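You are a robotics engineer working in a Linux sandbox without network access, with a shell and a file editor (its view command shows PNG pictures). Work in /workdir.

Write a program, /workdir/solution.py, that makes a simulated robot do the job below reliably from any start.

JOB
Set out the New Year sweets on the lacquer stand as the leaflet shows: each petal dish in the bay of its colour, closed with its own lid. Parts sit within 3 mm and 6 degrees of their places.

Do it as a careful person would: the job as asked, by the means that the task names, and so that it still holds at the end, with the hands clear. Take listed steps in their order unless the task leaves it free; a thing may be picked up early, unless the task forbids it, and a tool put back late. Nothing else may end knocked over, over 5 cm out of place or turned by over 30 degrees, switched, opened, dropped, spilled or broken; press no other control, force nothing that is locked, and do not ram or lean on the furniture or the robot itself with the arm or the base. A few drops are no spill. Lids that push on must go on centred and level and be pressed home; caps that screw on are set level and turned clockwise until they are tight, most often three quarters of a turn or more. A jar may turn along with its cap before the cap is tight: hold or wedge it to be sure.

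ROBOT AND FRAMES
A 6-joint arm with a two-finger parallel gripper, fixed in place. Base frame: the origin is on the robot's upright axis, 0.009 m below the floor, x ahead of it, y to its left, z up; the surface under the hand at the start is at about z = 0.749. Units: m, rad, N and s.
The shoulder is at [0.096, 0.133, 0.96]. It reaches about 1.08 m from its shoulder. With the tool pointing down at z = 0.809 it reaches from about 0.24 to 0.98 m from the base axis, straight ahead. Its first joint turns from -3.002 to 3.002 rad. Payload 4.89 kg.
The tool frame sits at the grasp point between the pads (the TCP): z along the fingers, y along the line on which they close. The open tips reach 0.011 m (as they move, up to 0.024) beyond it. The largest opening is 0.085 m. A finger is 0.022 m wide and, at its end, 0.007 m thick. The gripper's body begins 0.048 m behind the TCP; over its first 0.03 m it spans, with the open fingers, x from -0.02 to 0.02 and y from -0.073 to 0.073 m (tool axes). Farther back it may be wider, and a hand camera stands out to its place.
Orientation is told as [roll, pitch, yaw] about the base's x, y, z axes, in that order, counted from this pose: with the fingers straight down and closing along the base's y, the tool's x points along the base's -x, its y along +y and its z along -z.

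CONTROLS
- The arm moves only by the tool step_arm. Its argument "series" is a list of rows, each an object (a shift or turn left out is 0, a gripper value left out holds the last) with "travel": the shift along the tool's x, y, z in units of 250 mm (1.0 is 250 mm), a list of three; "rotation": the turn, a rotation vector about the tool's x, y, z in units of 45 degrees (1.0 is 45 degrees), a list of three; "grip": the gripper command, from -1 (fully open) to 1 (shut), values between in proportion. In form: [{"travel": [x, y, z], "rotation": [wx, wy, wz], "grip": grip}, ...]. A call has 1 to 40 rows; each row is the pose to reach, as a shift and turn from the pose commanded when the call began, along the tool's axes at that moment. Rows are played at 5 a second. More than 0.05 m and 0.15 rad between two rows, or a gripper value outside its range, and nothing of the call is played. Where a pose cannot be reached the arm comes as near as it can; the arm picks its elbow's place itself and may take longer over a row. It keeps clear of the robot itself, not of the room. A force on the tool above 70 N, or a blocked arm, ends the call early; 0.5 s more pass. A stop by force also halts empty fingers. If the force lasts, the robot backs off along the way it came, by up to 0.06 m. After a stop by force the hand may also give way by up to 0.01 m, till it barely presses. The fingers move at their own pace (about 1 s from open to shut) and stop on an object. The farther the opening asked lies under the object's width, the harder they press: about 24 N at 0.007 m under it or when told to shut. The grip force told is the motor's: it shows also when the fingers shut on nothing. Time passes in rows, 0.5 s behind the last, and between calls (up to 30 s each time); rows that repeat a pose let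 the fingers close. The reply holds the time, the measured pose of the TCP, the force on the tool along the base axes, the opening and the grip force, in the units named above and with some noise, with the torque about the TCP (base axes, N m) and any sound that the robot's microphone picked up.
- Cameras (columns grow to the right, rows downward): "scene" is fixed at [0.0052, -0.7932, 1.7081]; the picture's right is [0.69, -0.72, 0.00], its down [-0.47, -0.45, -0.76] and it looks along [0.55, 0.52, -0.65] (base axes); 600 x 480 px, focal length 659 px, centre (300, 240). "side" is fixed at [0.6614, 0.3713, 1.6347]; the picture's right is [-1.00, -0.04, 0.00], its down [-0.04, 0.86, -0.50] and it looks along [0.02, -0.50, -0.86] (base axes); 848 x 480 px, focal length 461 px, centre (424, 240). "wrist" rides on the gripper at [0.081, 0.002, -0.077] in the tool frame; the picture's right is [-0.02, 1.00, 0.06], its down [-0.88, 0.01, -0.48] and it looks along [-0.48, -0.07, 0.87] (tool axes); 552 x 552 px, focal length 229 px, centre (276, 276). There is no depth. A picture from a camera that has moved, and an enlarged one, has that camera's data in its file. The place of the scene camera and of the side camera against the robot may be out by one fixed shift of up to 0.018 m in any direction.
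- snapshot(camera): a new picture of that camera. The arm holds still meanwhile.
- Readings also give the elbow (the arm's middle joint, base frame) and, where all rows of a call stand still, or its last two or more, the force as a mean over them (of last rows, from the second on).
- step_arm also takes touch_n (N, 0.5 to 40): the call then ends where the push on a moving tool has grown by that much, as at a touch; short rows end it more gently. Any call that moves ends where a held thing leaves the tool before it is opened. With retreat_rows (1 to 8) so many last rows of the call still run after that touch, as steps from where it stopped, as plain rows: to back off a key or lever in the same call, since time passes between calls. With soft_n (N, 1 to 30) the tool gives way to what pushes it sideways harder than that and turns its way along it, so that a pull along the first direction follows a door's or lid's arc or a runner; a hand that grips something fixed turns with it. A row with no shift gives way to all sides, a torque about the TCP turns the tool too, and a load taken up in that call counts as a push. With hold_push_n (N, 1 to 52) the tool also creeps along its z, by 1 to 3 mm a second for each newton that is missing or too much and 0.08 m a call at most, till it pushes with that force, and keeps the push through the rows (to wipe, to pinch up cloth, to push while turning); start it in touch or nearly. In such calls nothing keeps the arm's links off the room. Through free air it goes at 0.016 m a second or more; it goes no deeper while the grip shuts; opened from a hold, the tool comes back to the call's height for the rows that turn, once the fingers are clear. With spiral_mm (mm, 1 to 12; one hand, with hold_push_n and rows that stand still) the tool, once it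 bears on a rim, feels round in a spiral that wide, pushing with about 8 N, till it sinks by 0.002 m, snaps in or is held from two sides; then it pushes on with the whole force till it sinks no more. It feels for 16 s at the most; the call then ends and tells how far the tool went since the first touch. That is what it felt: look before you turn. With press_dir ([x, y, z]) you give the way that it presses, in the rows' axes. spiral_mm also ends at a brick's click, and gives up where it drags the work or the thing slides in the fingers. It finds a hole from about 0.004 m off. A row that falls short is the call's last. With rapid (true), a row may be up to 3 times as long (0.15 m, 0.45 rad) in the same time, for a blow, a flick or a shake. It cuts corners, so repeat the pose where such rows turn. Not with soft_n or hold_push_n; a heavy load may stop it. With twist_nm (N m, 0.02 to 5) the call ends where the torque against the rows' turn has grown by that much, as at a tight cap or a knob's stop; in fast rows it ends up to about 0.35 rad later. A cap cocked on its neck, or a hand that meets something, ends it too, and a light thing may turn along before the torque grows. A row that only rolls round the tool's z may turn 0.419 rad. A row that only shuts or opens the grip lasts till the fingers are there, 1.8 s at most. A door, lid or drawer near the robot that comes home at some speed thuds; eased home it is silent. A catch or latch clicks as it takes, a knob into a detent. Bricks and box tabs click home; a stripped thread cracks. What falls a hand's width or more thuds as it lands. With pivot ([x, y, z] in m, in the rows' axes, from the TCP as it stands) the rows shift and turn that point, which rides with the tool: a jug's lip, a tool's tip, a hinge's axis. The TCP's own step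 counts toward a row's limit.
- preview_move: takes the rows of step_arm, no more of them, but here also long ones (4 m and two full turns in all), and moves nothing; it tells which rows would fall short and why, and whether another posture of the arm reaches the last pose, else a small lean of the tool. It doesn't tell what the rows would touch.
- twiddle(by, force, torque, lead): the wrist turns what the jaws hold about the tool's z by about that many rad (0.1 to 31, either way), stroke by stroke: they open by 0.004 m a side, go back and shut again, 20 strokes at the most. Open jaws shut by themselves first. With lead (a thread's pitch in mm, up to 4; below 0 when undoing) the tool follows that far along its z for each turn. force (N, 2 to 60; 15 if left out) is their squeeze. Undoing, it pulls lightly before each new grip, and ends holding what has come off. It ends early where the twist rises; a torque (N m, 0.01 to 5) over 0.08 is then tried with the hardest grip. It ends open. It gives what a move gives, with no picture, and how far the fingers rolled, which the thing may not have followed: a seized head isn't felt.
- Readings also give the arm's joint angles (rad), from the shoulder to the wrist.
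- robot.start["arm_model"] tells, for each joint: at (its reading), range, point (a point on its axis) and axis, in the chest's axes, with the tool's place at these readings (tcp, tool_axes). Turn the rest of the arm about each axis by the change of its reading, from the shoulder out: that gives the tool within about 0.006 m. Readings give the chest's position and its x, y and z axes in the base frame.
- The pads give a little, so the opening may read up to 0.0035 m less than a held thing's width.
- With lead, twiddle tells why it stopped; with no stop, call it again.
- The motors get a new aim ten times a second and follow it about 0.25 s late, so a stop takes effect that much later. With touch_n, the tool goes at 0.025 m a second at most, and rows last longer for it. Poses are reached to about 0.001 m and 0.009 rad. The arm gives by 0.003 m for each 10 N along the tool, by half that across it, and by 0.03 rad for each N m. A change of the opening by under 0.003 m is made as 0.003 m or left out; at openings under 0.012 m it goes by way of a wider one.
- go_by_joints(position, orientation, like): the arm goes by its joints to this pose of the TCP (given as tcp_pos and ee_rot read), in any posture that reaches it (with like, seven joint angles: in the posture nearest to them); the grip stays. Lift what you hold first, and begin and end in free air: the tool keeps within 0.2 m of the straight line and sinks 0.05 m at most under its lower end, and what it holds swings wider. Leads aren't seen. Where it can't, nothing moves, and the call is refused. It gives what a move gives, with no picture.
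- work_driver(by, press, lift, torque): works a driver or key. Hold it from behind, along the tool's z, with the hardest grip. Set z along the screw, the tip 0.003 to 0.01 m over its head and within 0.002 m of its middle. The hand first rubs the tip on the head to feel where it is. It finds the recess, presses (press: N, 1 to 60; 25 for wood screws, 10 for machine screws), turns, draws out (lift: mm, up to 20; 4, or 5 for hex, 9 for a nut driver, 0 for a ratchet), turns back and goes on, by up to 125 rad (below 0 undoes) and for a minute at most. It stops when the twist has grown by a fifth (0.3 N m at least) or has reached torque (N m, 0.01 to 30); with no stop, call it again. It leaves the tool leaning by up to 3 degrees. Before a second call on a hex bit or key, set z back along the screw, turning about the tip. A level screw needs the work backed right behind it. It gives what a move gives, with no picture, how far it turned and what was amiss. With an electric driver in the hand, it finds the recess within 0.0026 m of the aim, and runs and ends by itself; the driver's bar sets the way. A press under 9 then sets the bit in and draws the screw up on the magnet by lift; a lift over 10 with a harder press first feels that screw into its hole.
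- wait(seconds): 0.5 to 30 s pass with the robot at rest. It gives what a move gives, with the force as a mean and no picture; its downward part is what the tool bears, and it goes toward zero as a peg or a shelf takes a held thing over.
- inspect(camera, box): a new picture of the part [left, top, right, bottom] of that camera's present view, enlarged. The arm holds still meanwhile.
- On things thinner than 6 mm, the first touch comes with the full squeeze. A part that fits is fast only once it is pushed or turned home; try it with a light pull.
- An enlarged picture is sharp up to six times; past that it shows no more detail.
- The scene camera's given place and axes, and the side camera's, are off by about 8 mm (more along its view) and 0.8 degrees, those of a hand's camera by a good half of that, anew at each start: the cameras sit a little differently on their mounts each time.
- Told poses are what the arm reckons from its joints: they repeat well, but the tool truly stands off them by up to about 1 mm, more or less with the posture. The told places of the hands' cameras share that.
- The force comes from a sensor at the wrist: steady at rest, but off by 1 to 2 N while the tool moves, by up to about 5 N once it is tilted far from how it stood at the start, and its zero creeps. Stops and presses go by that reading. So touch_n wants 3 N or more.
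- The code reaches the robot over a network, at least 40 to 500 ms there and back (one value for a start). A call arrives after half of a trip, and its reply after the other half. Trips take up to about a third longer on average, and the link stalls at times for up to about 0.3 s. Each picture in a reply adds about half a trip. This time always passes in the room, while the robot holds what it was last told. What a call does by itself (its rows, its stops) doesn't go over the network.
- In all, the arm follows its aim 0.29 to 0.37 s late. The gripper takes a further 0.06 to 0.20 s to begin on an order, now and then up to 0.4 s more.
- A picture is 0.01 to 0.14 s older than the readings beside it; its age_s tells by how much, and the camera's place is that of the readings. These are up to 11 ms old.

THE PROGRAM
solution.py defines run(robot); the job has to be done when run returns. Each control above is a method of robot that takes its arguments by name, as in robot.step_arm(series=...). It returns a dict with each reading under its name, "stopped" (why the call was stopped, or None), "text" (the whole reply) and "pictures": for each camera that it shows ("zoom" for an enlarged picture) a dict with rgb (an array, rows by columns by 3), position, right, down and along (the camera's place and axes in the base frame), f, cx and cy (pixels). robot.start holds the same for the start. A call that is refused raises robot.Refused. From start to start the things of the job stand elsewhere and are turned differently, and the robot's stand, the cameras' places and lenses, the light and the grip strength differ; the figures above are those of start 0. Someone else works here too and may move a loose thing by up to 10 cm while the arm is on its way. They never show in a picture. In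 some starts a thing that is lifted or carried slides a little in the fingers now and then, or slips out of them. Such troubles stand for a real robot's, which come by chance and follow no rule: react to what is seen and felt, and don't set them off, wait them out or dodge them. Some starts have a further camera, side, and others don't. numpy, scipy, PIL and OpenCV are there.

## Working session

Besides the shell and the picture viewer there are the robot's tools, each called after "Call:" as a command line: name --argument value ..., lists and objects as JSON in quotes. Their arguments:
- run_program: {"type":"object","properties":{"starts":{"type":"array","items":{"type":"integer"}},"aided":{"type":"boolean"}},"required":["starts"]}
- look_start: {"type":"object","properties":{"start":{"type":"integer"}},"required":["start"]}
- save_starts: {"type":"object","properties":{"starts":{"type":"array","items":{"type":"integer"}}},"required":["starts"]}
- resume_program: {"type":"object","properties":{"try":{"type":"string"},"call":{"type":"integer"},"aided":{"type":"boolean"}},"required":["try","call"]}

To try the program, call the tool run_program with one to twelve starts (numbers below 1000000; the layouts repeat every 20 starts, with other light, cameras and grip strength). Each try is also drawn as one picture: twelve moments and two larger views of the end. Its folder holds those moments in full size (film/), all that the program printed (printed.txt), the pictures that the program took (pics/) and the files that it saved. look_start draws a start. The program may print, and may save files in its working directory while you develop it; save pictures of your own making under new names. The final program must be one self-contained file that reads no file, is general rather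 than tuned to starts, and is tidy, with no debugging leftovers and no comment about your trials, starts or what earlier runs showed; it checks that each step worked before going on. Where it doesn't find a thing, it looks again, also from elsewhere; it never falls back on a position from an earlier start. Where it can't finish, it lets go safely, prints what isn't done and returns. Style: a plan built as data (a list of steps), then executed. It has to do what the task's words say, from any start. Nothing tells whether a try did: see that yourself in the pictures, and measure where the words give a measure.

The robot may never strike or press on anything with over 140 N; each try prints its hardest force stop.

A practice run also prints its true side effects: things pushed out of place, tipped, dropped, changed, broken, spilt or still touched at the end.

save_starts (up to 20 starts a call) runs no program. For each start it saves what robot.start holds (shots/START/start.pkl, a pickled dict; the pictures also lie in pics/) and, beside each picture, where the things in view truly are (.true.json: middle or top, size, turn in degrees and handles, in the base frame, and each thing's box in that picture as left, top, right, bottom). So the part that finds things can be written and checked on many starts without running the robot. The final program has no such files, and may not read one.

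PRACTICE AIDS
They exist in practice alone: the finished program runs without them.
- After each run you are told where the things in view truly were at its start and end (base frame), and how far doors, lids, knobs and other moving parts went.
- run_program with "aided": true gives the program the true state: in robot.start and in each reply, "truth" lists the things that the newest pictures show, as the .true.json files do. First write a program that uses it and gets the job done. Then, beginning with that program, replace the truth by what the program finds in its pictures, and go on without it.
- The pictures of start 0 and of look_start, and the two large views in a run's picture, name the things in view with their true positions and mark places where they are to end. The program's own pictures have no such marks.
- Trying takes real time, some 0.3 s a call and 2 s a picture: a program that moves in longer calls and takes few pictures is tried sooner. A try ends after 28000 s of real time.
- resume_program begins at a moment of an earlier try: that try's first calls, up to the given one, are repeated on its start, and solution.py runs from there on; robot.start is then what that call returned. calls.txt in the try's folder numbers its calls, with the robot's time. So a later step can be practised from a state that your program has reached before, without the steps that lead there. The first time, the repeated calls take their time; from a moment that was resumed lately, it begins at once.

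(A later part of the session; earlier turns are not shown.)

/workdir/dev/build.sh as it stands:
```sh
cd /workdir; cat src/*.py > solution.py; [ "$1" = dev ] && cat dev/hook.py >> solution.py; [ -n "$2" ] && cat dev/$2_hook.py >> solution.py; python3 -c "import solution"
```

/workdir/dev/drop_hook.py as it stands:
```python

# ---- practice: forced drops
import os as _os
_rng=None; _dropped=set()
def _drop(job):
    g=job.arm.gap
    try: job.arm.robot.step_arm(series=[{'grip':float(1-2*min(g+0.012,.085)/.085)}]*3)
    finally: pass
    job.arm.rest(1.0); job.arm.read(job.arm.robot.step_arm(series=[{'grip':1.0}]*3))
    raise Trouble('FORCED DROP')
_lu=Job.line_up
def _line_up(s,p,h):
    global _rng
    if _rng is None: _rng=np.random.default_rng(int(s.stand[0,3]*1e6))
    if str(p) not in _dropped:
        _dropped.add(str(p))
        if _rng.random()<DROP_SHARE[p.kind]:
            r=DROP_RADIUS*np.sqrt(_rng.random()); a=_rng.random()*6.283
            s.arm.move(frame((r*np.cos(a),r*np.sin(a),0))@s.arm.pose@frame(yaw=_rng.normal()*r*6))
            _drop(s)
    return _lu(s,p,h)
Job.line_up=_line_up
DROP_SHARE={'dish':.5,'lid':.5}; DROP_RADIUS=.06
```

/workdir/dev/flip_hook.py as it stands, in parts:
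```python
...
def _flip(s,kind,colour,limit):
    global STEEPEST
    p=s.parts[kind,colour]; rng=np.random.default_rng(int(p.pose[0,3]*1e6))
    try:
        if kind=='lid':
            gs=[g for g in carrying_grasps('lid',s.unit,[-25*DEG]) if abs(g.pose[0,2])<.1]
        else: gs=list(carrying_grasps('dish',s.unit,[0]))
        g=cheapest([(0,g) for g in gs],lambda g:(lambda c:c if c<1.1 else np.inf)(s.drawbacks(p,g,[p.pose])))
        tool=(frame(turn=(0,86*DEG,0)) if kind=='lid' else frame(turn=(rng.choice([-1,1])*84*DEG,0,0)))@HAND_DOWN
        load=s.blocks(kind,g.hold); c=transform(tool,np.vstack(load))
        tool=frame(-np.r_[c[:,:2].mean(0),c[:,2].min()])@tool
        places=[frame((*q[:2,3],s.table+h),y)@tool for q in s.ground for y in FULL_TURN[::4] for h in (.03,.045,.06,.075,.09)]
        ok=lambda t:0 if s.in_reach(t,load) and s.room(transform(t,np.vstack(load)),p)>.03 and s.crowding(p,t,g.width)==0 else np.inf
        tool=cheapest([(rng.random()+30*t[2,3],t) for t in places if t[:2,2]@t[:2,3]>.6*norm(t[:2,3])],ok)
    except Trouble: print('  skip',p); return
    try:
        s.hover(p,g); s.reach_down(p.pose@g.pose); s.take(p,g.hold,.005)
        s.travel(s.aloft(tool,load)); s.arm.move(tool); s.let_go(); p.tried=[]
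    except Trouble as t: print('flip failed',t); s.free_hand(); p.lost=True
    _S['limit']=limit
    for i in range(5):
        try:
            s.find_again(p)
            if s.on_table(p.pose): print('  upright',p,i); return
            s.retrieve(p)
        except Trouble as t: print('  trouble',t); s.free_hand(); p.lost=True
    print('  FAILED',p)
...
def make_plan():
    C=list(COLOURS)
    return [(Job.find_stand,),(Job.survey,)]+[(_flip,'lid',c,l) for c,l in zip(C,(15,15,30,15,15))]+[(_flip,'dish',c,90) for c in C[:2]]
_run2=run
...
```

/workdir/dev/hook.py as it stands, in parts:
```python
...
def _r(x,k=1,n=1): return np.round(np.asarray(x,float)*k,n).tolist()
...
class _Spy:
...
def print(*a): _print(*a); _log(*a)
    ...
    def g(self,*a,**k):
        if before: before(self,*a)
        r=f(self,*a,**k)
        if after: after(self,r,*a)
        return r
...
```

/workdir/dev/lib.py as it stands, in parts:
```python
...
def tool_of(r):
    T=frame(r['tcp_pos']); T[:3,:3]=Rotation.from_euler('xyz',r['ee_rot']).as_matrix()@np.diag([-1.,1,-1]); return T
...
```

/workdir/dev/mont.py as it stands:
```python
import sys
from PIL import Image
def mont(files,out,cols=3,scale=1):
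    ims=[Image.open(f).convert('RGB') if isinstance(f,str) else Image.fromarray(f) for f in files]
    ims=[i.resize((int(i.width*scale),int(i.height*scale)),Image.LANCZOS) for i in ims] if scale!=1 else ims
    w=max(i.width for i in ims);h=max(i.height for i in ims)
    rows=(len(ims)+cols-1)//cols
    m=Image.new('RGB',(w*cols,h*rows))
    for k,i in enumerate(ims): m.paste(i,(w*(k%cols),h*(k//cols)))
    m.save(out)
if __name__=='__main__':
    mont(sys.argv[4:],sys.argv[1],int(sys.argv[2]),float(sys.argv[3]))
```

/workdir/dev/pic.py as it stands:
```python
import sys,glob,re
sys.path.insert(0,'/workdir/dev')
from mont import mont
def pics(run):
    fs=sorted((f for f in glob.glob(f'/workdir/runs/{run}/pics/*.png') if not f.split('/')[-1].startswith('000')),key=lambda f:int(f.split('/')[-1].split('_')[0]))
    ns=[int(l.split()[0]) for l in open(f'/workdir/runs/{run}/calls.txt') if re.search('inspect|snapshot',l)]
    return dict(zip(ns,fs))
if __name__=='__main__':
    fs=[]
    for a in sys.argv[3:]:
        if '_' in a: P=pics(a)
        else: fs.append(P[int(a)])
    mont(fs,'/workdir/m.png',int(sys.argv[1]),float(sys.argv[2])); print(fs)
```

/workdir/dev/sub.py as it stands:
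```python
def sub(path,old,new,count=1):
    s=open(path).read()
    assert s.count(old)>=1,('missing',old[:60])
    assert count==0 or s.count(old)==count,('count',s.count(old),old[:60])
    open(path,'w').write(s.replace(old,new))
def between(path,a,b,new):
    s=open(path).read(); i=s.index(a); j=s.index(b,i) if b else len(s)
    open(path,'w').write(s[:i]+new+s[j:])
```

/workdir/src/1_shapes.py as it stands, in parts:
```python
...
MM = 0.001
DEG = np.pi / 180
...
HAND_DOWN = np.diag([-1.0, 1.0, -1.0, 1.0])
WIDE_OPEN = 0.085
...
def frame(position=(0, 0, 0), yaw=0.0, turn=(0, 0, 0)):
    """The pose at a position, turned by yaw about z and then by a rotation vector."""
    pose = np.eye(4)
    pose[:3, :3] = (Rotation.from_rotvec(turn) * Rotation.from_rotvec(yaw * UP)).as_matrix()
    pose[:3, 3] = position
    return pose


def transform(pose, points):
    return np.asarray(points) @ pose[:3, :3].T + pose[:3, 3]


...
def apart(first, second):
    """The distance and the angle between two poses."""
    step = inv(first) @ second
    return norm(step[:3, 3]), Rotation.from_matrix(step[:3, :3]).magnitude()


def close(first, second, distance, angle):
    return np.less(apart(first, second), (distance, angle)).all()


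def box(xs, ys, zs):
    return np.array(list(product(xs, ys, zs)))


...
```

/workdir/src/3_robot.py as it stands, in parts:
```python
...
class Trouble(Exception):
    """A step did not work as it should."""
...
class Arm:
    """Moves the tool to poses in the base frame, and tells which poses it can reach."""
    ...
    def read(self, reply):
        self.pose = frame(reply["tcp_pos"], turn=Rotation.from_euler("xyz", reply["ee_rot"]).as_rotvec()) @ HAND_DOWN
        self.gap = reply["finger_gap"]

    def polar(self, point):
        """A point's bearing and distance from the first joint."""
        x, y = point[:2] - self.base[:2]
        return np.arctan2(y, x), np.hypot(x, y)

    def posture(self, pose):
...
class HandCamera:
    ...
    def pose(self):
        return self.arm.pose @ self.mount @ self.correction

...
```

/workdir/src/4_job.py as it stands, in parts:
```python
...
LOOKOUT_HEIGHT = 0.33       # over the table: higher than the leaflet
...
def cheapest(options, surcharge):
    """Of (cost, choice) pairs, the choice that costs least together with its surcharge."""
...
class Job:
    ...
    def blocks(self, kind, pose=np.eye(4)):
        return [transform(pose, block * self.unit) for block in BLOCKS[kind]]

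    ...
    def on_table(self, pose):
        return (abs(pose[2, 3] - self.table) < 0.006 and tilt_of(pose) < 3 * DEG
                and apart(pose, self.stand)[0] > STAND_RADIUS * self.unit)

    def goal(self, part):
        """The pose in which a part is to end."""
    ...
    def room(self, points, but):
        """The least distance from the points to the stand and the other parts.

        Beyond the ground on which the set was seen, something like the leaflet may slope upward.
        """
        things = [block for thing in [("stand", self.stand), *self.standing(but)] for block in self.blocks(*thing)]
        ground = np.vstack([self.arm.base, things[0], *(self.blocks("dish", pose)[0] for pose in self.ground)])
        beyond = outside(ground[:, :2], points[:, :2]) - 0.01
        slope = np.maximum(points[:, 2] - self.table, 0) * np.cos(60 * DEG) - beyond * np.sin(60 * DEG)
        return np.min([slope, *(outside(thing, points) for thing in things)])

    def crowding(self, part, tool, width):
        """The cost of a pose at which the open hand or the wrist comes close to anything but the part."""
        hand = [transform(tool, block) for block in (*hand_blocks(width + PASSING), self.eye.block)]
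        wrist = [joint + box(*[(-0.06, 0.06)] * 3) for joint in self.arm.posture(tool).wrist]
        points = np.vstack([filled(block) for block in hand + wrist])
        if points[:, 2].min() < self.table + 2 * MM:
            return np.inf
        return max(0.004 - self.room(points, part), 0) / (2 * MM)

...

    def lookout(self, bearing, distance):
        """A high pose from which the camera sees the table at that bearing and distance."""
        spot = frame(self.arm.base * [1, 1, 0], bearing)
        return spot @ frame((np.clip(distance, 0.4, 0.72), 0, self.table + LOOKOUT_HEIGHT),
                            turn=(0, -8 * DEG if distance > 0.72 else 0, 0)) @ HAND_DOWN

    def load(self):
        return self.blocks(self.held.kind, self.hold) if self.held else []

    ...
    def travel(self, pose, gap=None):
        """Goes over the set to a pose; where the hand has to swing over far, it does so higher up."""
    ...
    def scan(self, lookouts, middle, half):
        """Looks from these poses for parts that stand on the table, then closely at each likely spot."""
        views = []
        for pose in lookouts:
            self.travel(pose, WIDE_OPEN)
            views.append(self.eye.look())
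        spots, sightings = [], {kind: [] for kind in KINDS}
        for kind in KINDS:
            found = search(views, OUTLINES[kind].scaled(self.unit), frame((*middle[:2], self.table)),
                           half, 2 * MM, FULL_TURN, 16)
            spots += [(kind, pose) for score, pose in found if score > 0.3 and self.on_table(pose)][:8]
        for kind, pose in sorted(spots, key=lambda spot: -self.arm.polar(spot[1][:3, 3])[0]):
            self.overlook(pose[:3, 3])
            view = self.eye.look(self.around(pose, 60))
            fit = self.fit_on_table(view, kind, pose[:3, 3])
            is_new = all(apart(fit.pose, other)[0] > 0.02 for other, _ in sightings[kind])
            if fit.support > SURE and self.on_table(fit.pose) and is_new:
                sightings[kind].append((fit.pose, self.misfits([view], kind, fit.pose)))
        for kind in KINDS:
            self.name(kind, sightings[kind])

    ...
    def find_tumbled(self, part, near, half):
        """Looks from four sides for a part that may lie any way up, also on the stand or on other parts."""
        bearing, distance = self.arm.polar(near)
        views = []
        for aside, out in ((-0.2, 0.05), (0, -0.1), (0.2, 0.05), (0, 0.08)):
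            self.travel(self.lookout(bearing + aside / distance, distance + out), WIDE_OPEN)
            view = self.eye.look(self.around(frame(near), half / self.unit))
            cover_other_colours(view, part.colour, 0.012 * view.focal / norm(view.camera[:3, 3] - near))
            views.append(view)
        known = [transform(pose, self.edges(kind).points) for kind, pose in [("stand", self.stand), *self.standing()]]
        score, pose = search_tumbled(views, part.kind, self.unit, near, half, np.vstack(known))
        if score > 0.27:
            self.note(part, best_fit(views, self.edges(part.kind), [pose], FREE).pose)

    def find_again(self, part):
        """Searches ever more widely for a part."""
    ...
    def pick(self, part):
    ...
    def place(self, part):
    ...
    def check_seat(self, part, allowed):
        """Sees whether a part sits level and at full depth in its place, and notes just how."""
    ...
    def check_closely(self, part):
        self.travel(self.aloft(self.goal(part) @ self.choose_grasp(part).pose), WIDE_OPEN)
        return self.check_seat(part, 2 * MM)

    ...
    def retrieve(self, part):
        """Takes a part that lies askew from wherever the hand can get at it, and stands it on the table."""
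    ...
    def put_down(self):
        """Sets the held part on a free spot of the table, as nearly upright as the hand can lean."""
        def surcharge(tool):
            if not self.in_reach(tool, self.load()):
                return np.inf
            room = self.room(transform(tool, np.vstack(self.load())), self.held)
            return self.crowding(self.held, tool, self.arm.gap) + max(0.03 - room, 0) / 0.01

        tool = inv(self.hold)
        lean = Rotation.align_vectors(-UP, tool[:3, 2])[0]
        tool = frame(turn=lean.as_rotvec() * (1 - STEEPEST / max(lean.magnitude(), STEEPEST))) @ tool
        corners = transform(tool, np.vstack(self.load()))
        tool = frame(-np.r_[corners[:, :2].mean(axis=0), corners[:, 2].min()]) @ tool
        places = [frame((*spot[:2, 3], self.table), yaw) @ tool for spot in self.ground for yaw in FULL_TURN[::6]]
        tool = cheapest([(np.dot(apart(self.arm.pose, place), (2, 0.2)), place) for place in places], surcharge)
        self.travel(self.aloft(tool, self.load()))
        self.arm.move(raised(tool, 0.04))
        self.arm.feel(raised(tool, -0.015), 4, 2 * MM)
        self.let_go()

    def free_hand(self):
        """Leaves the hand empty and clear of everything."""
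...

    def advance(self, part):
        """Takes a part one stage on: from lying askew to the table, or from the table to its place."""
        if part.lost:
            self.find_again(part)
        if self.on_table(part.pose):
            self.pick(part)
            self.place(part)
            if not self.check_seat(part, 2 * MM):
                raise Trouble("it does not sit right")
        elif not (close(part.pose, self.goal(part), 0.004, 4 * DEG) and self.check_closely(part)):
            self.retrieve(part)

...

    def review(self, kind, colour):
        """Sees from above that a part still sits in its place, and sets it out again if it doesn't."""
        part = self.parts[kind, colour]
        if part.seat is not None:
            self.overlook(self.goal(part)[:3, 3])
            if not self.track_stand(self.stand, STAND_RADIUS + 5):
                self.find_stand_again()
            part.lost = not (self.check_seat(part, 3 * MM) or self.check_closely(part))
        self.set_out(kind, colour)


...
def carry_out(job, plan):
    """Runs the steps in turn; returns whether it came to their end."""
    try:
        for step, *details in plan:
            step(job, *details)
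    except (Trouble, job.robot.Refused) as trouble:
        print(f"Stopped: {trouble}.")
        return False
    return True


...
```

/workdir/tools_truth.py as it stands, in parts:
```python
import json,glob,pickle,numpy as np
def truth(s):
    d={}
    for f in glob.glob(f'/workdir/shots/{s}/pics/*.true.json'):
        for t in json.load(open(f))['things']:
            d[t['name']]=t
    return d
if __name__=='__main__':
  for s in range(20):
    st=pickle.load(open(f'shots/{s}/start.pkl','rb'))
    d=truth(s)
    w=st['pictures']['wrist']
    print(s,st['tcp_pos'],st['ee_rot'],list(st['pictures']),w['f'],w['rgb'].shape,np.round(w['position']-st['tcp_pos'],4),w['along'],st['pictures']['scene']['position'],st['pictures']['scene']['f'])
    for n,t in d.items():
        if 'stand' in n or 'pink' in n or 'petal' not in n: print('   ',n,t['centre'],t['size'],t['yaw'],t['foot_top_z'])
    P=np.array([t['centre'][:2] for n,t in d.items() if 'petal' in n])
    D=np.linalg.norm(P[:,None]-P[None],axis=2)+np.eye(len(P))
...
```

```bash
cd /workdir && python3 - <<'E'
exec(open('/workdir/dev/lib.py').read())
st=pickle.load(open('shots/4/start.pkl','rb'))
class R: start=st
arm=Arm(R); m=st['arm_model']
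print(m['point'],m['axis'])
print(arm.base,arm.length,arm.side_link,arm.wrist_link,arm.hand_link)
def fk(q):
    T=np.eye(4); P=[]
    for p,a,q0,qq in zip(np.array(m['point']),np.array(m['axis']),m['at'],q):
        P.append(transform(T,p)+st['chest position']); T=T@frame(p,turn=a*(qq-q0))@frame(-p)
    return np.array(P)
for tag,r in pickle.load(open('runs/004_start4/out.pkl','rb'))[:4]:
    if 'joint angles' in r: print(tag,np.round(r['ee_rot'],2),'\n',fk(r['joint angles'])[4:].round(3).tolist(),'\n',arm.posture(tool_of(r)).wrist.round(3).tolist())
    else: print(tag,list(r))
E
```

```text
[[0.06, 0.0, 0.0], [0.0099, 0.1286, 0.0], [0.0099, 0.1286, 0.0], [-0.0564, -0.0378, 0.407], [0.3067, 0.1035, 0.3641], [0.2606, 0.2219, 0.3641], [0.3538, 0.258, 0.2641]] [[0.0, 0.0, 1.0], [-0.3627, 0.9319, 0.0], [0.0, 0.0, 0.0], [-0.3627, 0.9319, 0.0], [0.3627, -0.9319, 0.0], [-0.9319, -0.3627, 0.0006], [-0.0002, -0.0011, -1.0]]
[ 0.0599 -0.0001  0.9599] 0.8169063494549291 0.13386894 0.10000655000000001 0.24204177999999998
stand ['stopped', 'text', '1.73 times; it has an f, cx and cy of its own', 'truth', 'pictures']
stand ['stopped', 'text', '1.30 times; it has an f, cx and cy of its own', 'truth', 'pictures']
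stand ['stopped', 'text', '1.16 times; it has an f, cx and cy of its own', 'truth', 'pictures']
stand ['stopped', 'text', '1.45 times; it has an f, cx and cy of its own', 'truth', 'pictures']
```

```bash
cd /workdir && PYTHONPATH=dev python3 - <<'E'
from sub import *
H='dev/flip_hook.py'
sub(H,"[-25*DEG]","[50*DEG]")
sub(H,"(0,86*DEG,0)","(0,-62*DEG,0)")
sub(H,"*84*DEG","*62*DEG")
sub(H,"(.03,.045,.06,.075,.09)","(.02,.03,.045,.06)")
sub(H," if t[:2,2]@t[:2,3]>.6*norm(t[:2,3])]","]")
sub(H,"for c in C[:2]","for c in C[:1]")
sub(H,"c<1.1","c<3")
sub(H,"abs(g.pose[0,2])<.1","abs(g.pose[0,2])<.45")
sub('src/4_job.py',"box(*[(-0.06, 0.06)] * 3)","box((-0.06, 0.06), (-0.06, 0.06), (-0.08, 0.06))")
E
sh dev/build.sh dev flip
```

```text
(no output)
```

Call:
run_program --starts '[104,110,112]' --aided true

```text
start 104: the program ran to its end; ended at 442 s after 247 calls; force stops 0; side effects: none; picture: runs/012_start104/film.png
truly, at the start (base frame, m): lacquer sweets stand middle [0.504, 0.423, 0.755], turned -33.0 degrees; pink petal dish middle [0.591, 0.659, 0.76], turned -52.0 degrees; pink petal lid middle [0.52, 0.75, 0.758], turned -45.0 degrees; yellow petal dish middle [0.721, 0.51, 0.76], turned -64.0 degrees; yellow petal lid middle [0.269, 0.526, 0.758], turned -164.0 degrees; green petal dish middle [0.739, 0.285, 0.76], turned -57.0 degrees; green petal lid middle [0.704, 0.046, 0.758], turned -53.0 degrees; blue petal dish middle [0.336, 0.743, 0.76], turned -94.0 degrees; blue petal lid middle [0.854, 0.267, 0.758], turned 177.0 degrees; white petal dish middle [0.559, 0.129, 0.76], turned -14.0 degrees; white petal lid middle [0.469, 0.611, 0.758], turned -145.0 degrees
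truly, at the end (base frame, m): lacquer sweets stand middle [0.504, 0.423, 0.755], turned -33.0 degrees; pink petal dish middle [0.591, 0.659, 0.76], turned -52.0 degrees; pink petal lid middle [0.703, 0.011, 0.758], turned 61.0 degrees; yellow petal dish middle [0.721, 0.51, 0.76], turned -64.0 degrees; yellow petal lid middle [0.282, 0.528, 0.758], turned 98.0 degrees; green petal dish middle [0.739, 0.285, 0.76], turned -57.0 degrees; green petal lid middle [0.762, -0.019, 0.758], turned -177.0 degrees; blue petal dish middle [0.336, 0.743, 0.76], turned -94.0 degrees; blue petal lid middle [0.849, 0.239, 0.758], turned 59.0 degrees; white petal dish middle [0.57, 0.125, 0.76], turned -15.0 degrees; white petal lid middle [0.386, 0.611, 0.758], turned 9.0 degrees
  upright the white lid 0
  upright the blue lid 0
  upright the green lid 0
retrieve the yellow lid tilt 128.0
  upright the yellow lid 1
  upright the pink lid 0
flip failed it slipped out of the fingers
  upright the white dish 0
Not set out: the white dish, the blue dish, the green dish, the yellow dish, the pink dish, the white lid, the blue lid, the green lid, the yellow lid, the pink lid.

start 110: the program ran to its end; ended at 765 s after 440 calls; force stops 0; side effects: none; picture: runs/012_start110/film.png
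truly, at the start (base frame, m): lacquer sweets stand middle [0.478, 0.449, 0.761], turned -23.0 degrees; pink petal dish middle [0.791, 0.403, 0.766], turned 25.0 degrees; pink petal lid middle [0.622, 0.636, 0.763], turned -69.0 degrees; yellow petal dish middle [0.671, 0.316, 0.766], turned 60.0 degrees; yellow petal lid middle [0.734, 0.263, 0.763], turned -17.0 degrees; green petal dish middle [0.231, 0.835, 0.766], turned 74.0 degrees; green petal lid middle [0.682, 0.152, 0.763], turned 13.0 degrees; blue petal dish middle [0.114, 0.599, 0.766], turned -65.0 degrees; blue petal lid middle [0.509, 0.726, 0.763], turned -24.0 degrees; white petal dish middle [0.203, 0.509, 0.766], turned -177.0 degrees; white petal lid middle [0.279, 0.618, 0.763], turned -177.0 degrees
truly, at the end (base frame, m): lacquer sweets stand middle [0.478, 0.449, 0.761], turned -23.0 degrees; pink petal dish middle [0.791, 0.403, 0.766], turned 25.0 degrees; pink petal lid middle [0.615, 0.679, 0.763], turned -150.0 degrees; yellow petal dish middle [0.671, 0.316, 0.766], turned 60.0 degrees; yellow petal lid middle [0.811, 0.253, 0.763], turned 175.0 degrees; green petal dish middle [0.231, 0.835, 0.766], turned 74.0 degrees; green petal lid middle [0.675, 0.16, 0.763], turned 44.0 degrees; blue petal dish middle [0.114, 0.599, 0.766], turned -65.0 degrees; blue petal lid middle [0.501, 0.701, 0.763], turned 168.0 degrees; white petal dish middle [0.204, 0.524, 0.766], turned 168.0 degrees; white petal lid middle [0.27, 0.606, 0.763], turned -39.0 degrees
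retrieve the white lid tilt 128.0
  upright the white lid 1
retrieve the blue lid tilt 126.0
  upright the blue lid 1
retrieve the green lid tilt 129.0
  upright the green lid 1
  upright the yellow lid 0
  upright the pink lid 0
retrieve the white dish tilt 90.0
  upright the white dish 1
Not set out: the white dish, the blue dish, the green dish, the yellow dish, the pink dish, the white lid, the blue lid, the green lid, the yellow lid, the pink lid.

start 112: the program ran to its end; ended at 769 s after 403 calls; force stops 0; side effects: none; picture: runs/012_start112/film.png
truly, at the start (base frame, m): lacquer sweets stand middle [0.46, 0.548, 0.743], turned -50.0 degrees; pink petal dish middle [0.195, 0.562, 0.748], turned -161.0 degrees; pink petal lid middle [0.823, 0.422, 0.745], turned 32.0 degrees; yellow petal dish middle [0.299, 0.727, 0.748], turned -119.0 degrees; yellow petal lid middle [0.711, 0.487, 0.745], turned -84.0 degrees; green petal dish middle [0.108, 0.846, 0.748], turned 167.0 degrees; green petal lid middle [0.642, 0.651, 0.745], turned -5.0 degrees; blue petal dish middle [0.463, 0.203, 0.748], turned -31.0 degrees; blue petal lid middle [0.719, 0.365, 0.745], turned 65.0 degrees; white petal dish middle [0.061, 0.54, 0.748], turned -64.0 degrees; white petal lid middle [0.495, 0.75, 0.745], turned 96.0 degrees
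truly, at the end (base frame, m): lacquer sweets stand middle [0.46, 0.548, 0.743], turned -50.0 degrees; pink petal dish middle [0.195, 0.562, 0.748], turned -161.0 degrees; pink petal lid middle [0.888, 0.424, 0.745], turned 166.0 degrees; yellow petal dish middle [0.299, 0.727, 0.748], turned -119.0 degrees; yellow petal lid middle [0.746, 0.31, 0.745], turned 124.0 degrees; green petal dish middle [0.108, 0.846, 0.748], turned 167.0 degrees; green petal lid middle [0.642, 0.651, 0.745], turned -5.0 degrees; blue petal dish middle [0.463, 0.203, 0.748], turned -31.0 degrees; blue petal lid middle [0.531, 0.818, 0.743], turned -53.0 degrees; white petal dish middle [0.718, 0.481, 0.748], turned 40.0 degrees; white petal lid middle [0.485, 0.761, 0.743], turned -108.0 degrees
retrieve the white lid tilt 50.0
retrieve the white lid tilt 132.0
  trouble it is out of reach
retrieve the white lid tilt 32.0
  trouble it is out of reach
retrieve the white lid tilt 28.0
  trouble it is out of reach
retrieve the white lid tilt 29.0
  trouble it is out of reach
  FAILED the white lid
retrieve the blue lid tilt 147.0
  trouble it is out of reach
retrieve the blue lid tilt 141.0
  trouble it is out of reach
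retrieve the blue lid tilt 126.0
  trouble it is out of reach
retrieve the blue lid tilt 125.0
  trouble it is out of reach
retrieve the blue lid tilt 125.0
  trouble it is out of reach
  FAILED the blue lid
  skip the green lid
  upright the yellow lid 0
  upright the pink lid 0
  upright the white dish 0
Not set out: the white dish, the blue dish, the green dish, the yellow dish, the pink dish, the white lid, the blue lid, the green lid, the yellow lid, the pink lid.
```

```bash
cd /workdir && for s in 104 110; do grep -A4 "retrieve" runs/012_start$s/log.txt | grep "hover\|took" | cut -c1-150; done; grep "tumbled\|hover\|took\|put down" runs/012_start112/log.txt | cut -c1-150 | head -42
```

```text
[167 306s]   hover skew 36.0 twist -153.0 lean 126.0 tool lean 4.0 w 29.1 crowd 15.6
[170 312s]   took gap 0.0198
[96 165s]   hover skew 36.0 twist -138.0 lean 126.0 tool lean 14.0 w 27.6 crowd 18.6
[99 171s]   took gap 0.0179
[167 290s]   hover skew 36.0 twist 160.0 lean 126.0 tool lean 2.0 w 27.6 crowd 4.7
[170 296s]   took gap 0.0164
[229 404s]   hover skew 18.0 twist 138.0 lean 108.0 tool lean 26.0 w 18.8 crowd 3.1
[232 409s]   took gap 0.0152
[418 732s]   hover skew 0.0 twist -160.0 lean 90.0 tool lean 2.0 w 34.6 crowd 0.0
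[421 738s]   took gap 0.0343
[55 99s]   hover skew 0.0 twist 90.0 lean 50.0 tool lean 50.0 w 14.2 crowd 0.0
[58 105s]   took gap 0.0141
[86 145s]   tumbled score 0.33
[86 145s]    fit find_tumbled 0.57 [844.3, 346.1, 744.1] yaw -110.9 tilt 49.9
[86 145s]   tumbled False ([0.847, 0.348, 0.743], -112.0, 129)
[88 170s]   hover skew 0.0 twist 172.0 lean 90.0 tool lean 48.0 w 12.8 crowd 16.1
[91 176s]   took gap 0.0128
[99 197s]   put down [397.0, 723.2, 826.9] lean 52.0
[118 219s]   tumbled score 0.38
[118 219s]    fit find_tumbled 0.62 [483.0, 864.6, 755.9] yaw 121.9 tilt 132.4
[118 219s]   tumbled False ([0.487, 0.761, 0.743], -76.0, 129)
[147 268s]   tumbled score 0.49
[147 268s]    fit find_tumbled 0.65 [460.3, 1080.6, 760.3] yaw 129.8 tilt 32.3
[147 268s]   tumbled False ([0.487, 0.761, 0.743], -76.0, 129)
[167 312s]   tumbled score 0.46
[167 312s]    fit find_tumbled 0.74 [484.5, 1136.1, 806.2] yaw -22.0 tilt 28.4
[167 312s]   tumbled False ([0.487, 0.761, 0.743], -76.0, 129)
[189 358s]   tumbled score 0.45
[189 358s]    fit find_tumbled 0.7 [475.1, 1137.9, 808.4] yaw -20.6 tilt 28.7
[189 358s]   tumbled False ([0.487, 0.761, 0.743], -76.0, 129)
[193 387s]   hover skew 0.0 twist 60.0 lean 50.0 tool lean 50.0 w 14.2 crowd 0.0
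[196 393s]   took gap 0.0141
[228 437s]   tumbled score 0.44
[228 437s]    fit find_tumbled 0.42 [516.1, 805.3, 762.9] yaw -37.9 tilt 146.7
[228 437s]   tumbled False ([0.531, 0.818, 0.743], -53.0, 129)
[256 486s]   tumbled score 0.44
[256 486s]    fit find_tumbled 0.46 [515.4, 802.3, 764.6] yaw -31.5 tilt 141.0
[256 486s]   tumbled False ([0.531, 0.818, 0.743], -53.0, 129)
[282 534s]   tumbled score 0.44
[282 534s]    fit find_tumbled 0.59 [520.4, 811.7, 751.1] yaw -54.8 tilt 126.0
[282 534s]   tumbled False ([0.531, 0.818, 0.743], -53.0, 129)
[308 580s]   tumbled score 0.43
[308 580s]    fit find_tumbled 0.59 [520.6, 812.3, 750.5] yaw -54.2 tilt 125.3
[308 580s]   tumbled False ([0.531, 0.818, 0.743], -53.0, 129)
[334 628s]   tumbled score 0.45
[334 628s]    fit find_tumbled 0.6 [520.4, 812.0, 750.7] yaw -54.0 tilt 125.4
[334 628s]   tumbled False ([0.531, 0.818, 0.743], -53.0, 129)
[338 657s]   hover skew 0.0 twist -120.0 lean 50.0 tool lean 50.0 w 14.2 crowd 0.0
[341 663s]   took gap 0.0141
[358 695s]   hover skew 0.0 twist 120.0 lean 50.0 tool lean 50.0 w 14.2 crowd 0.0
[361 701s]   took gap 0.0141
[378 732s]   hover skew 0.0 twist 21.0 lean 0.0 tool lean 0.0 w 49.5 crowd 0.0
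```

```bash
cd /workdir && python3 dev/pic.py 4 0.66 012_start112 80 82 84 86 112 114 116 118 141 143 145 147 >/dev/null
```

```text
(no output)
```

View /workdir/m.png

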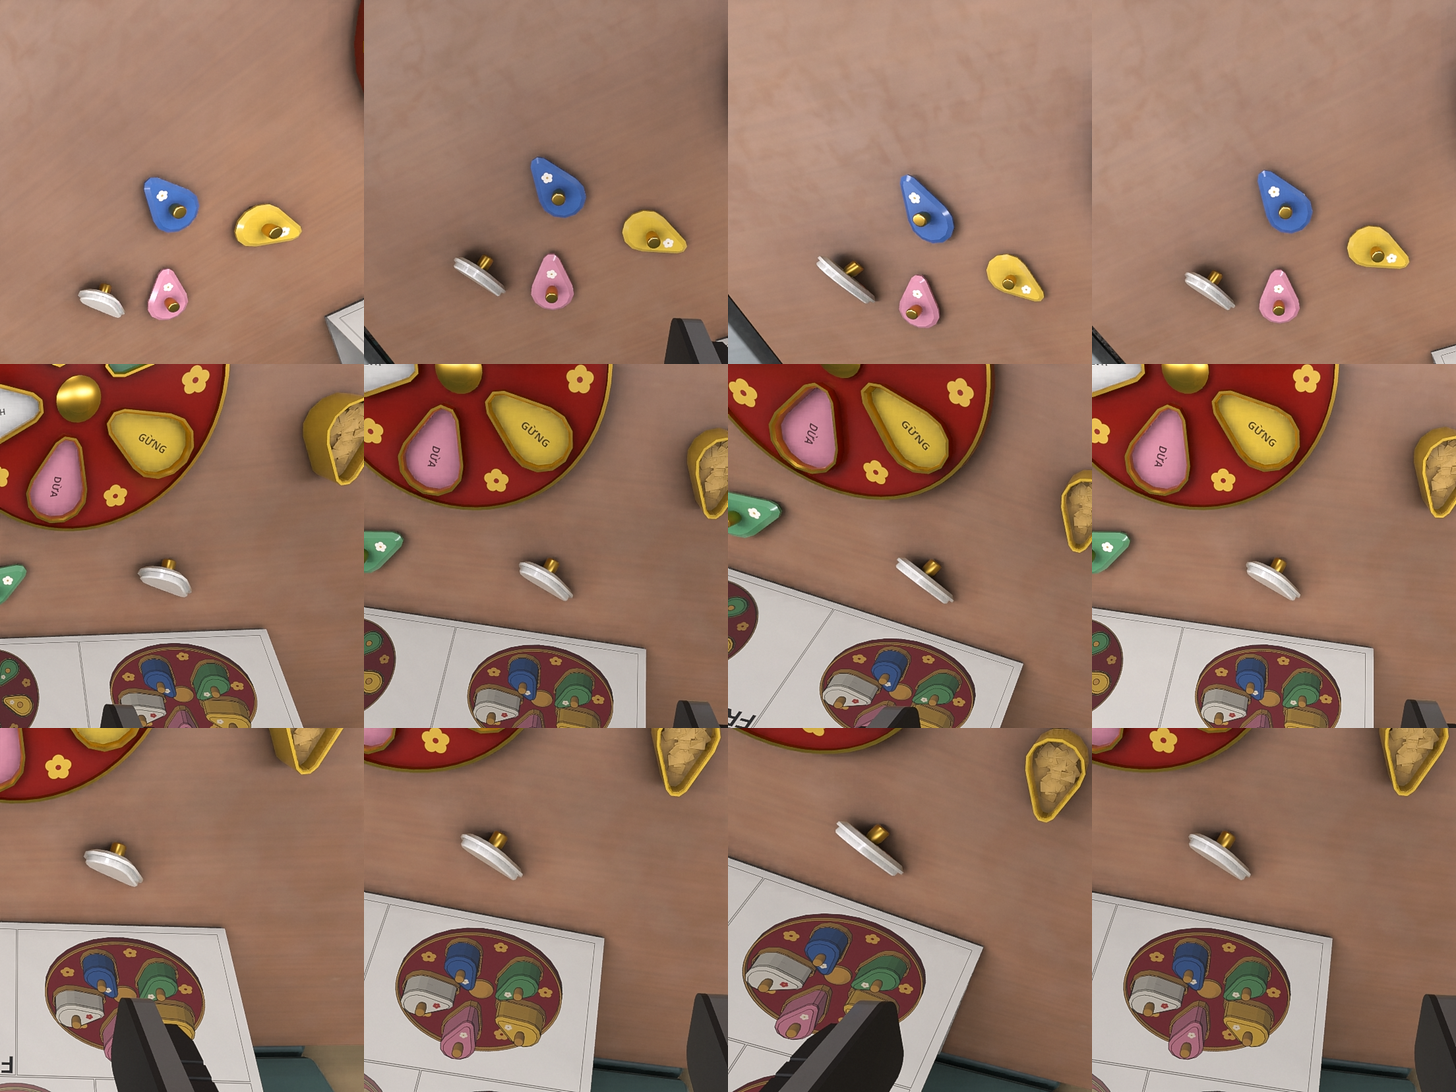

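```bash
cd /workdir && PYTHONPATH=dev python3 - <<'E'
from sub import *
J='src/4_job.py'
sub(J,'''        bearing, distance = self.arm.polar(near)
        views = []
        for aside, out in ((-0.2, 0.05), (0, -0.1), (0.2, 0.05), (0, 0.08)):
            self.travel(self.lookout(bearing + aside / distance, distance + out), WIDE_OPEN)
''','''        views = []
        for yaw in self.arm.polar(near)[0] + np.array([-135, -45, 45, 135]) * DEG:
            bearing, distance = self.arm.polar(transform(frame(near, yaw), (-0.1, 0, 0)))
            self.travel(frame(self.overhead(bearing, min(distance, 0.8)), yaw) @ HAND_DOWN, WIDE_OPEN)
''')
between(J,'    def lookout(self','    def load(self','''    def overhead(self, bearing, distance):
        """The point high over the table at a bearing and distance from the first joint."""
        return transform(frame(self.arm.base * [1, 1, 0], bearing), (max(distance, 0.4), 0, self.table + LOOKOUT_HEIGHT))

    def lookout(self, bearing, distance):
        """A high pose from which the camera sees the table at that bearing and distance."""
        lean = frame(turn=(0, -8 * DEG if distance > 0.72 else 0, 0))
        return frame(self.overhead(bearing, min(distance, 0.72)), bearing) @ lean @ HAND_DOWN

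''')
sub(J,'''        ground = np.vstack([self.arm.base, things[0], *(self.blocks("dish", pose)[0] for pose in self.ground)])
''','''        seen = [self.blocks("dish", pose)[0] for pose in (*self.ground, but.pose)]
        ground = np.vstack([self.arm.base, things[0], *seen])
''')
sub(J,'''        tool = cheapest([(np.dot(apart(self.arm.pose, place), (2, 0.2)), place) for place in places], surcharge)
''','''        costs = [np.dot((*apart(self.arm.pose, place), self.arm.polar(place[:3, 3])[1]), (2, 0.2, 3)) for place in places]
        tool = cheapest(zip(costs, places), surcharge)
''')
H='dev/flip_hook.py'
sub(H,"[(_flip,'lid',c,l) for c,l in zip(C,(15,15,30,15,15))]+[(_flip,'dish',c,90) for c in C[:1]]","[(_flip,'lid',c,90) for c in ('white','pink','white','yellow','white','white')]+[(_flip,'dish',c,90) for c in C[:1]]")
sub(H,"(.02,.03,.045,.06)","(.006,.012,.02,.03,.045,.06)")
sub(H,"rng.random()+30*t[2,3]","rng.random()+30*t[2,3]-2*norm(t[:2,3])")
E
sh dev/build.sh dev flip
```

```text
(no output)
```

Call:
run_program --starts '[105,109,112]' --aided true

```text
start 105: the program ran to its end; ended at 780 s after 407 calls; force stops 0; side effects: none; picture: runs/013_start105/film.png
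truly, at the start (base frame, m): lacquer sweets stand middle [0.41, 0.394, 0.753], turned 65.0 degrees; pink petal dish middle [0.671, 0.089, 0.758], turned -77.0 degrees; pink petal lid middle [0.543, 0.235, 0.755], turned 72.0 degrees; yellow petal dish middle [0.506, 0.658, 0.758], turned 105.0 degrees; yellow petal lid middle [0.423, 0.748, 0.755], turned 145.0 degrees; green petal dish middle [0.279, 0.723, 0.758], turned -112.0 degrees; green petal lid middle [0.814, 0.278, 0.755], turned 179.0 degrees; blue petal dish middle [0.2, 0.708, 0.758], turned -141.0 degrees; blue petal lid middle [0.228, 0.574, 0.755], turned -88.0 degrees; white petal dish middle [0.672, 0.338, 0.758], turned -118.0 degrees; white petal lid middle [0.607, 0.591, 0.755], turned 94.0 degrees
truly, at the end (base frame, m): lacquer sweets stand middle [0.41, 0.394, 0.753], turned 65.0 degrees; pink petal dish middle [0.671, 0.089, 0.758], turned -77.0 degrees; pink petal lid middle [0.552, 0.23, 0.755], turned 74.0 degrees; yellow petal dish middle [0.506, 0.658, 0.758], turned 105.0 degrees; yellow petal lid middle [0.43, 0.74, 0.755], turned -145.0 degrees; green petal dish middle [0.279, 0.723, 0.758], turned -112.0 degrees; green petal lid middle [0.814, 0.278, 0.755], turned 179.0 degrees; blue petal dish middle [0.2, 0.708, 0.758], turned -141.0 degrees; blue petal lid middle [0.228, 0.574, 0.755], turned -88.0 degrees; white petal dish middle [0.697, 0.312, 0.758], turned 84.0 degrees; white petal lid middle [0.544, 0.555, 0.755], turned 95.0 degrees
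flip failed the fingers did not close on it
  upright the white lid 0
retrieve the pink lid tilt 129.0
  upright the pink lid 1
retrieve the white lid tilt 129.0
  upright the white lid 1
retrieve the yellow lid tilt 129.0
  upright the yellow lid 1
retrieve the white lid tilt 129.0
  upright the white lid 1
retrieve the white lid tilt 128.0
  upright the white lid 1
  upright the white dish 0
Not set out: the white dish, the blue dish, the green dish, the yellow dish, the pink dish, the white lid, the blue lid, the green lid, the yellow lid, the pink lid.

start 109: the program ran to its end; ended at 730 s after 373 calls; force stops 0; side effects: none; picture: runs/013_start109/film.png
truly, at the start (base frame, m): lacquer sweets stand middle [0.584, 0.087, 0.753], turned 35.0 degrees; pink petal dish middle [0.531, -0.128, 0.758], turned -38.0 degrees; pink petal lid middle [0.864, -0.125, 0.755], turned -1.0 degrees; yellow petal dish middle [0.714, 0.454, 0.758], turned 165.0 degrees; yellow petal lid middle [0.676, -0.156, 0.755], turned 149.0 degrees; green petal dish middle [0.423, -0.211, 0.758], turned 172.0 degrees; green petal lid middle [0.459, 0.31, 0.755], turned 7.0 degrees; blue petal dish middle [0.548, 0.352, 0.758], turned -1.0 degrees; blue petal lid middle [0.793, 0.283, 0.755], turned 106.0 degrees; white petal dish middle [0.747, -0.224, 0.758], turned -22.0 degrees; white petal lid middle [0.532, 0.53, 0.755], turned -42.0 degrees
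truly, at the end (base frame, m): lacquer sweets stand middle [0.584, 0.087, 0.753], turned 35.0 degrees; pink petal dish middle [0.531, -0.128, 0.758], turned -38.0 degrees; pink petal lid middle [0.93, -0.161, 0.755], turned 138.0 degrees; yellow petal dish middle [0.714, 0.454, 0.758], turned 165.0 degrees; yellow petal lid middle [0.82, -0.177, 0.755], turned 62.0 degrees; green petal dish middle [0.423, -0.211, 0.758], turned 172.0 degrees; green petal lid middle [0.459, 0.31, 0.755], turned 7.0 degrees; blue petal dish middle [0.548, 0.351, 0.758], turned -2.0 degrees; blue petal lid middle [0.791, 0.284, 0.755], turned 102.0 degrees; white petal dish middle [0.555, 0.524, 0.758], turned 16.0 degrees; white petal lid middle [0.682, -0.158, 0.755], turned 168.0 degrees; leaflet middle [0.916, 0.235, 0.866], turned -91.0 degrees
retrieve the white lid tilt 128.0
  upright the white lid 1
  upright the pink lid 0
retrieve the white lid tilt 134.0
  upright the white lid 1
  upright the yellow lid 0
retrieve the white lid tilt 129.0
  upright the white lid 1
retrieve the white lid tilt 21.0
  upright the white lid 1
  upright the white dish 0
Not set out: the white dish, the blue dish, the green dish, the yellow dish, the pink dish, the white lid, the blue lid, the green lid, the yellow lid, the pink lid.

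start 112: the program ran to its end; ended at 585 s after 309 calls; force stops 0; side effects: none; picture: runs/013_start112/film.png
truly, at the start (base frame, m): lacquer sweets stand middle [0.46, 0.548, 0.743], turned -50.0 degrees; pink petal dish middle [0.195, 0.562, 0.748], turned -161.0 degrees; pink petal lid middle [0.823, 0.422, 0.745], turned 32.0 degrees; yellow petal dish middle [0.299, 0.727, 0.748], turned -119.0 degrees; yellow petal lid middle [0.711, 0.487, 0.745], turned -84.0 degrees; green petal dish middle [0.108, 0.846, 0.748], turned 167.0 degrees; green petal lid middle [0.642, 0.651, 0.745], turned -5.0 degrees; blue petal dish middle [0.463, 0.203, 0.748], turned -31.0 degrees; blue petal lid middle [0.719, 0.365, 0.745], turned 65.0 degrees; white petal dish middle [0.061, 0.54, 0.748], turned -64.0 degrees; white petal lid middle [0.495, 0.75, 0.745], turned 96.0 degrees
truly, at the end (base frame, m): lacquer sweets stand middle [0.46, 0.548, 0.743], turned -50.0 degrees; pink petal dish middle [0.195, 0.562, 0.748], turned -161.0 degrees; pink petal lid middle [0.912, 0.402, 0.745], turned -168.0 degrees; yellow petal dish middle [0.299, 0.727, 0.748], turned -119.0 degrees; yellow petal lid middle [1.052, 0.328, 0.745], turned 106.0 degrees; green petal dish middle [0.108, 0.846, 0.748], turned 167.0 degrees; green petal lid middle [0.642, 0.651, 0.745], turned -5.0 degrees; blue petal dish middle [0.463, 0.203, 0.748], turned -31.0 degrees; blue petal lid middle [0.719, 0.365, 0.745], turned 65.0 degrees; white petal dish middle [0.835, 0.408, 0.748], turned 48.0 degrees; white petal lid middle [0.691, 0.435, 0.745], turned 75.0 degrees
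retrieve the white lid tilt 129.0
  upright the white lid 1
  upright the pink lid 0
  upright the white lid 0
  upright the yellow lid 0
retrieve the white lid tilt 129.0
  upright the white lid 1
  upright the white lid 0
  upright the white dish 0
Not set out: the white dish, the blue dish, the green dish, the yellow dish, the pink dish, the white lid, the blue lid, the green lid, the yellow lid, the pink lid.
```

```bash
cd /workdir && PYTHONPATH=dev python3 - <<'E'
from sub import *
J='src/4_job.py'
between(J,'    def advance(self','    def review(self','''    def advance(self, part, directly):
        """Takes a part one stage on: from the table to its place, or else first to a good spot on the table."""
        if directly and self.on_table(part.pose):
            self.pick(part)
            self.place(part)
            if not self.check_seat(part, 2 * MM):
                raise Trouble("it does not sit right")
        elif not (close(part.pose, self.goal(part), 0.004, 4 * DEG) and self.check_closely(part)):
            self.retrieve(part)

    def set_out(self, kind, colour):
        """Brings one part to its place, starting afresh after any mishap."""
        part, dish = self.parts[kind, colour], self.parts["dish", colour]
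        for attempt in range(9):
            if part.seat is not None or (kind == "lid" and dish.seat is None):
                return
            try:
                if part.lost:
                    self.find_again(part)
                if attempt > 0 and kind == "lid" and self.on_table(part.pose):
                    self.review("dish", colour)
                self.advance(part, directly=attempt != 4)
            except Trouble as trouble:
                print(f"Setting out {part}: {trouble}.")
                self.free_hand()
                part.lost = True

''')
sub(J,'except (Trouble, job.robot.Refused) as trouble:','except Exception as trouble:')
E
cat >> dev/drop_hook.py <<'E'
_pl=Job.place
def _place(s,p):
    if _rng is not None and _rng.random()<.2:
        a=_rng.random()*6.283; r=.1*np.sqrt(_rng.random()); y=_rng.uniform(-1,1); print('stand belief shifted',_r(r,1e3,0),_r(y/DEG,1,0))
        s.stand=frame((r*np.cos(a),r*np.sin(a),0))@s.stand@frame(yaw=y)
    return _pl(s,p)
Job.place=_place
E
sh dev/build.sh dev drop
```

```text
(no output)
```

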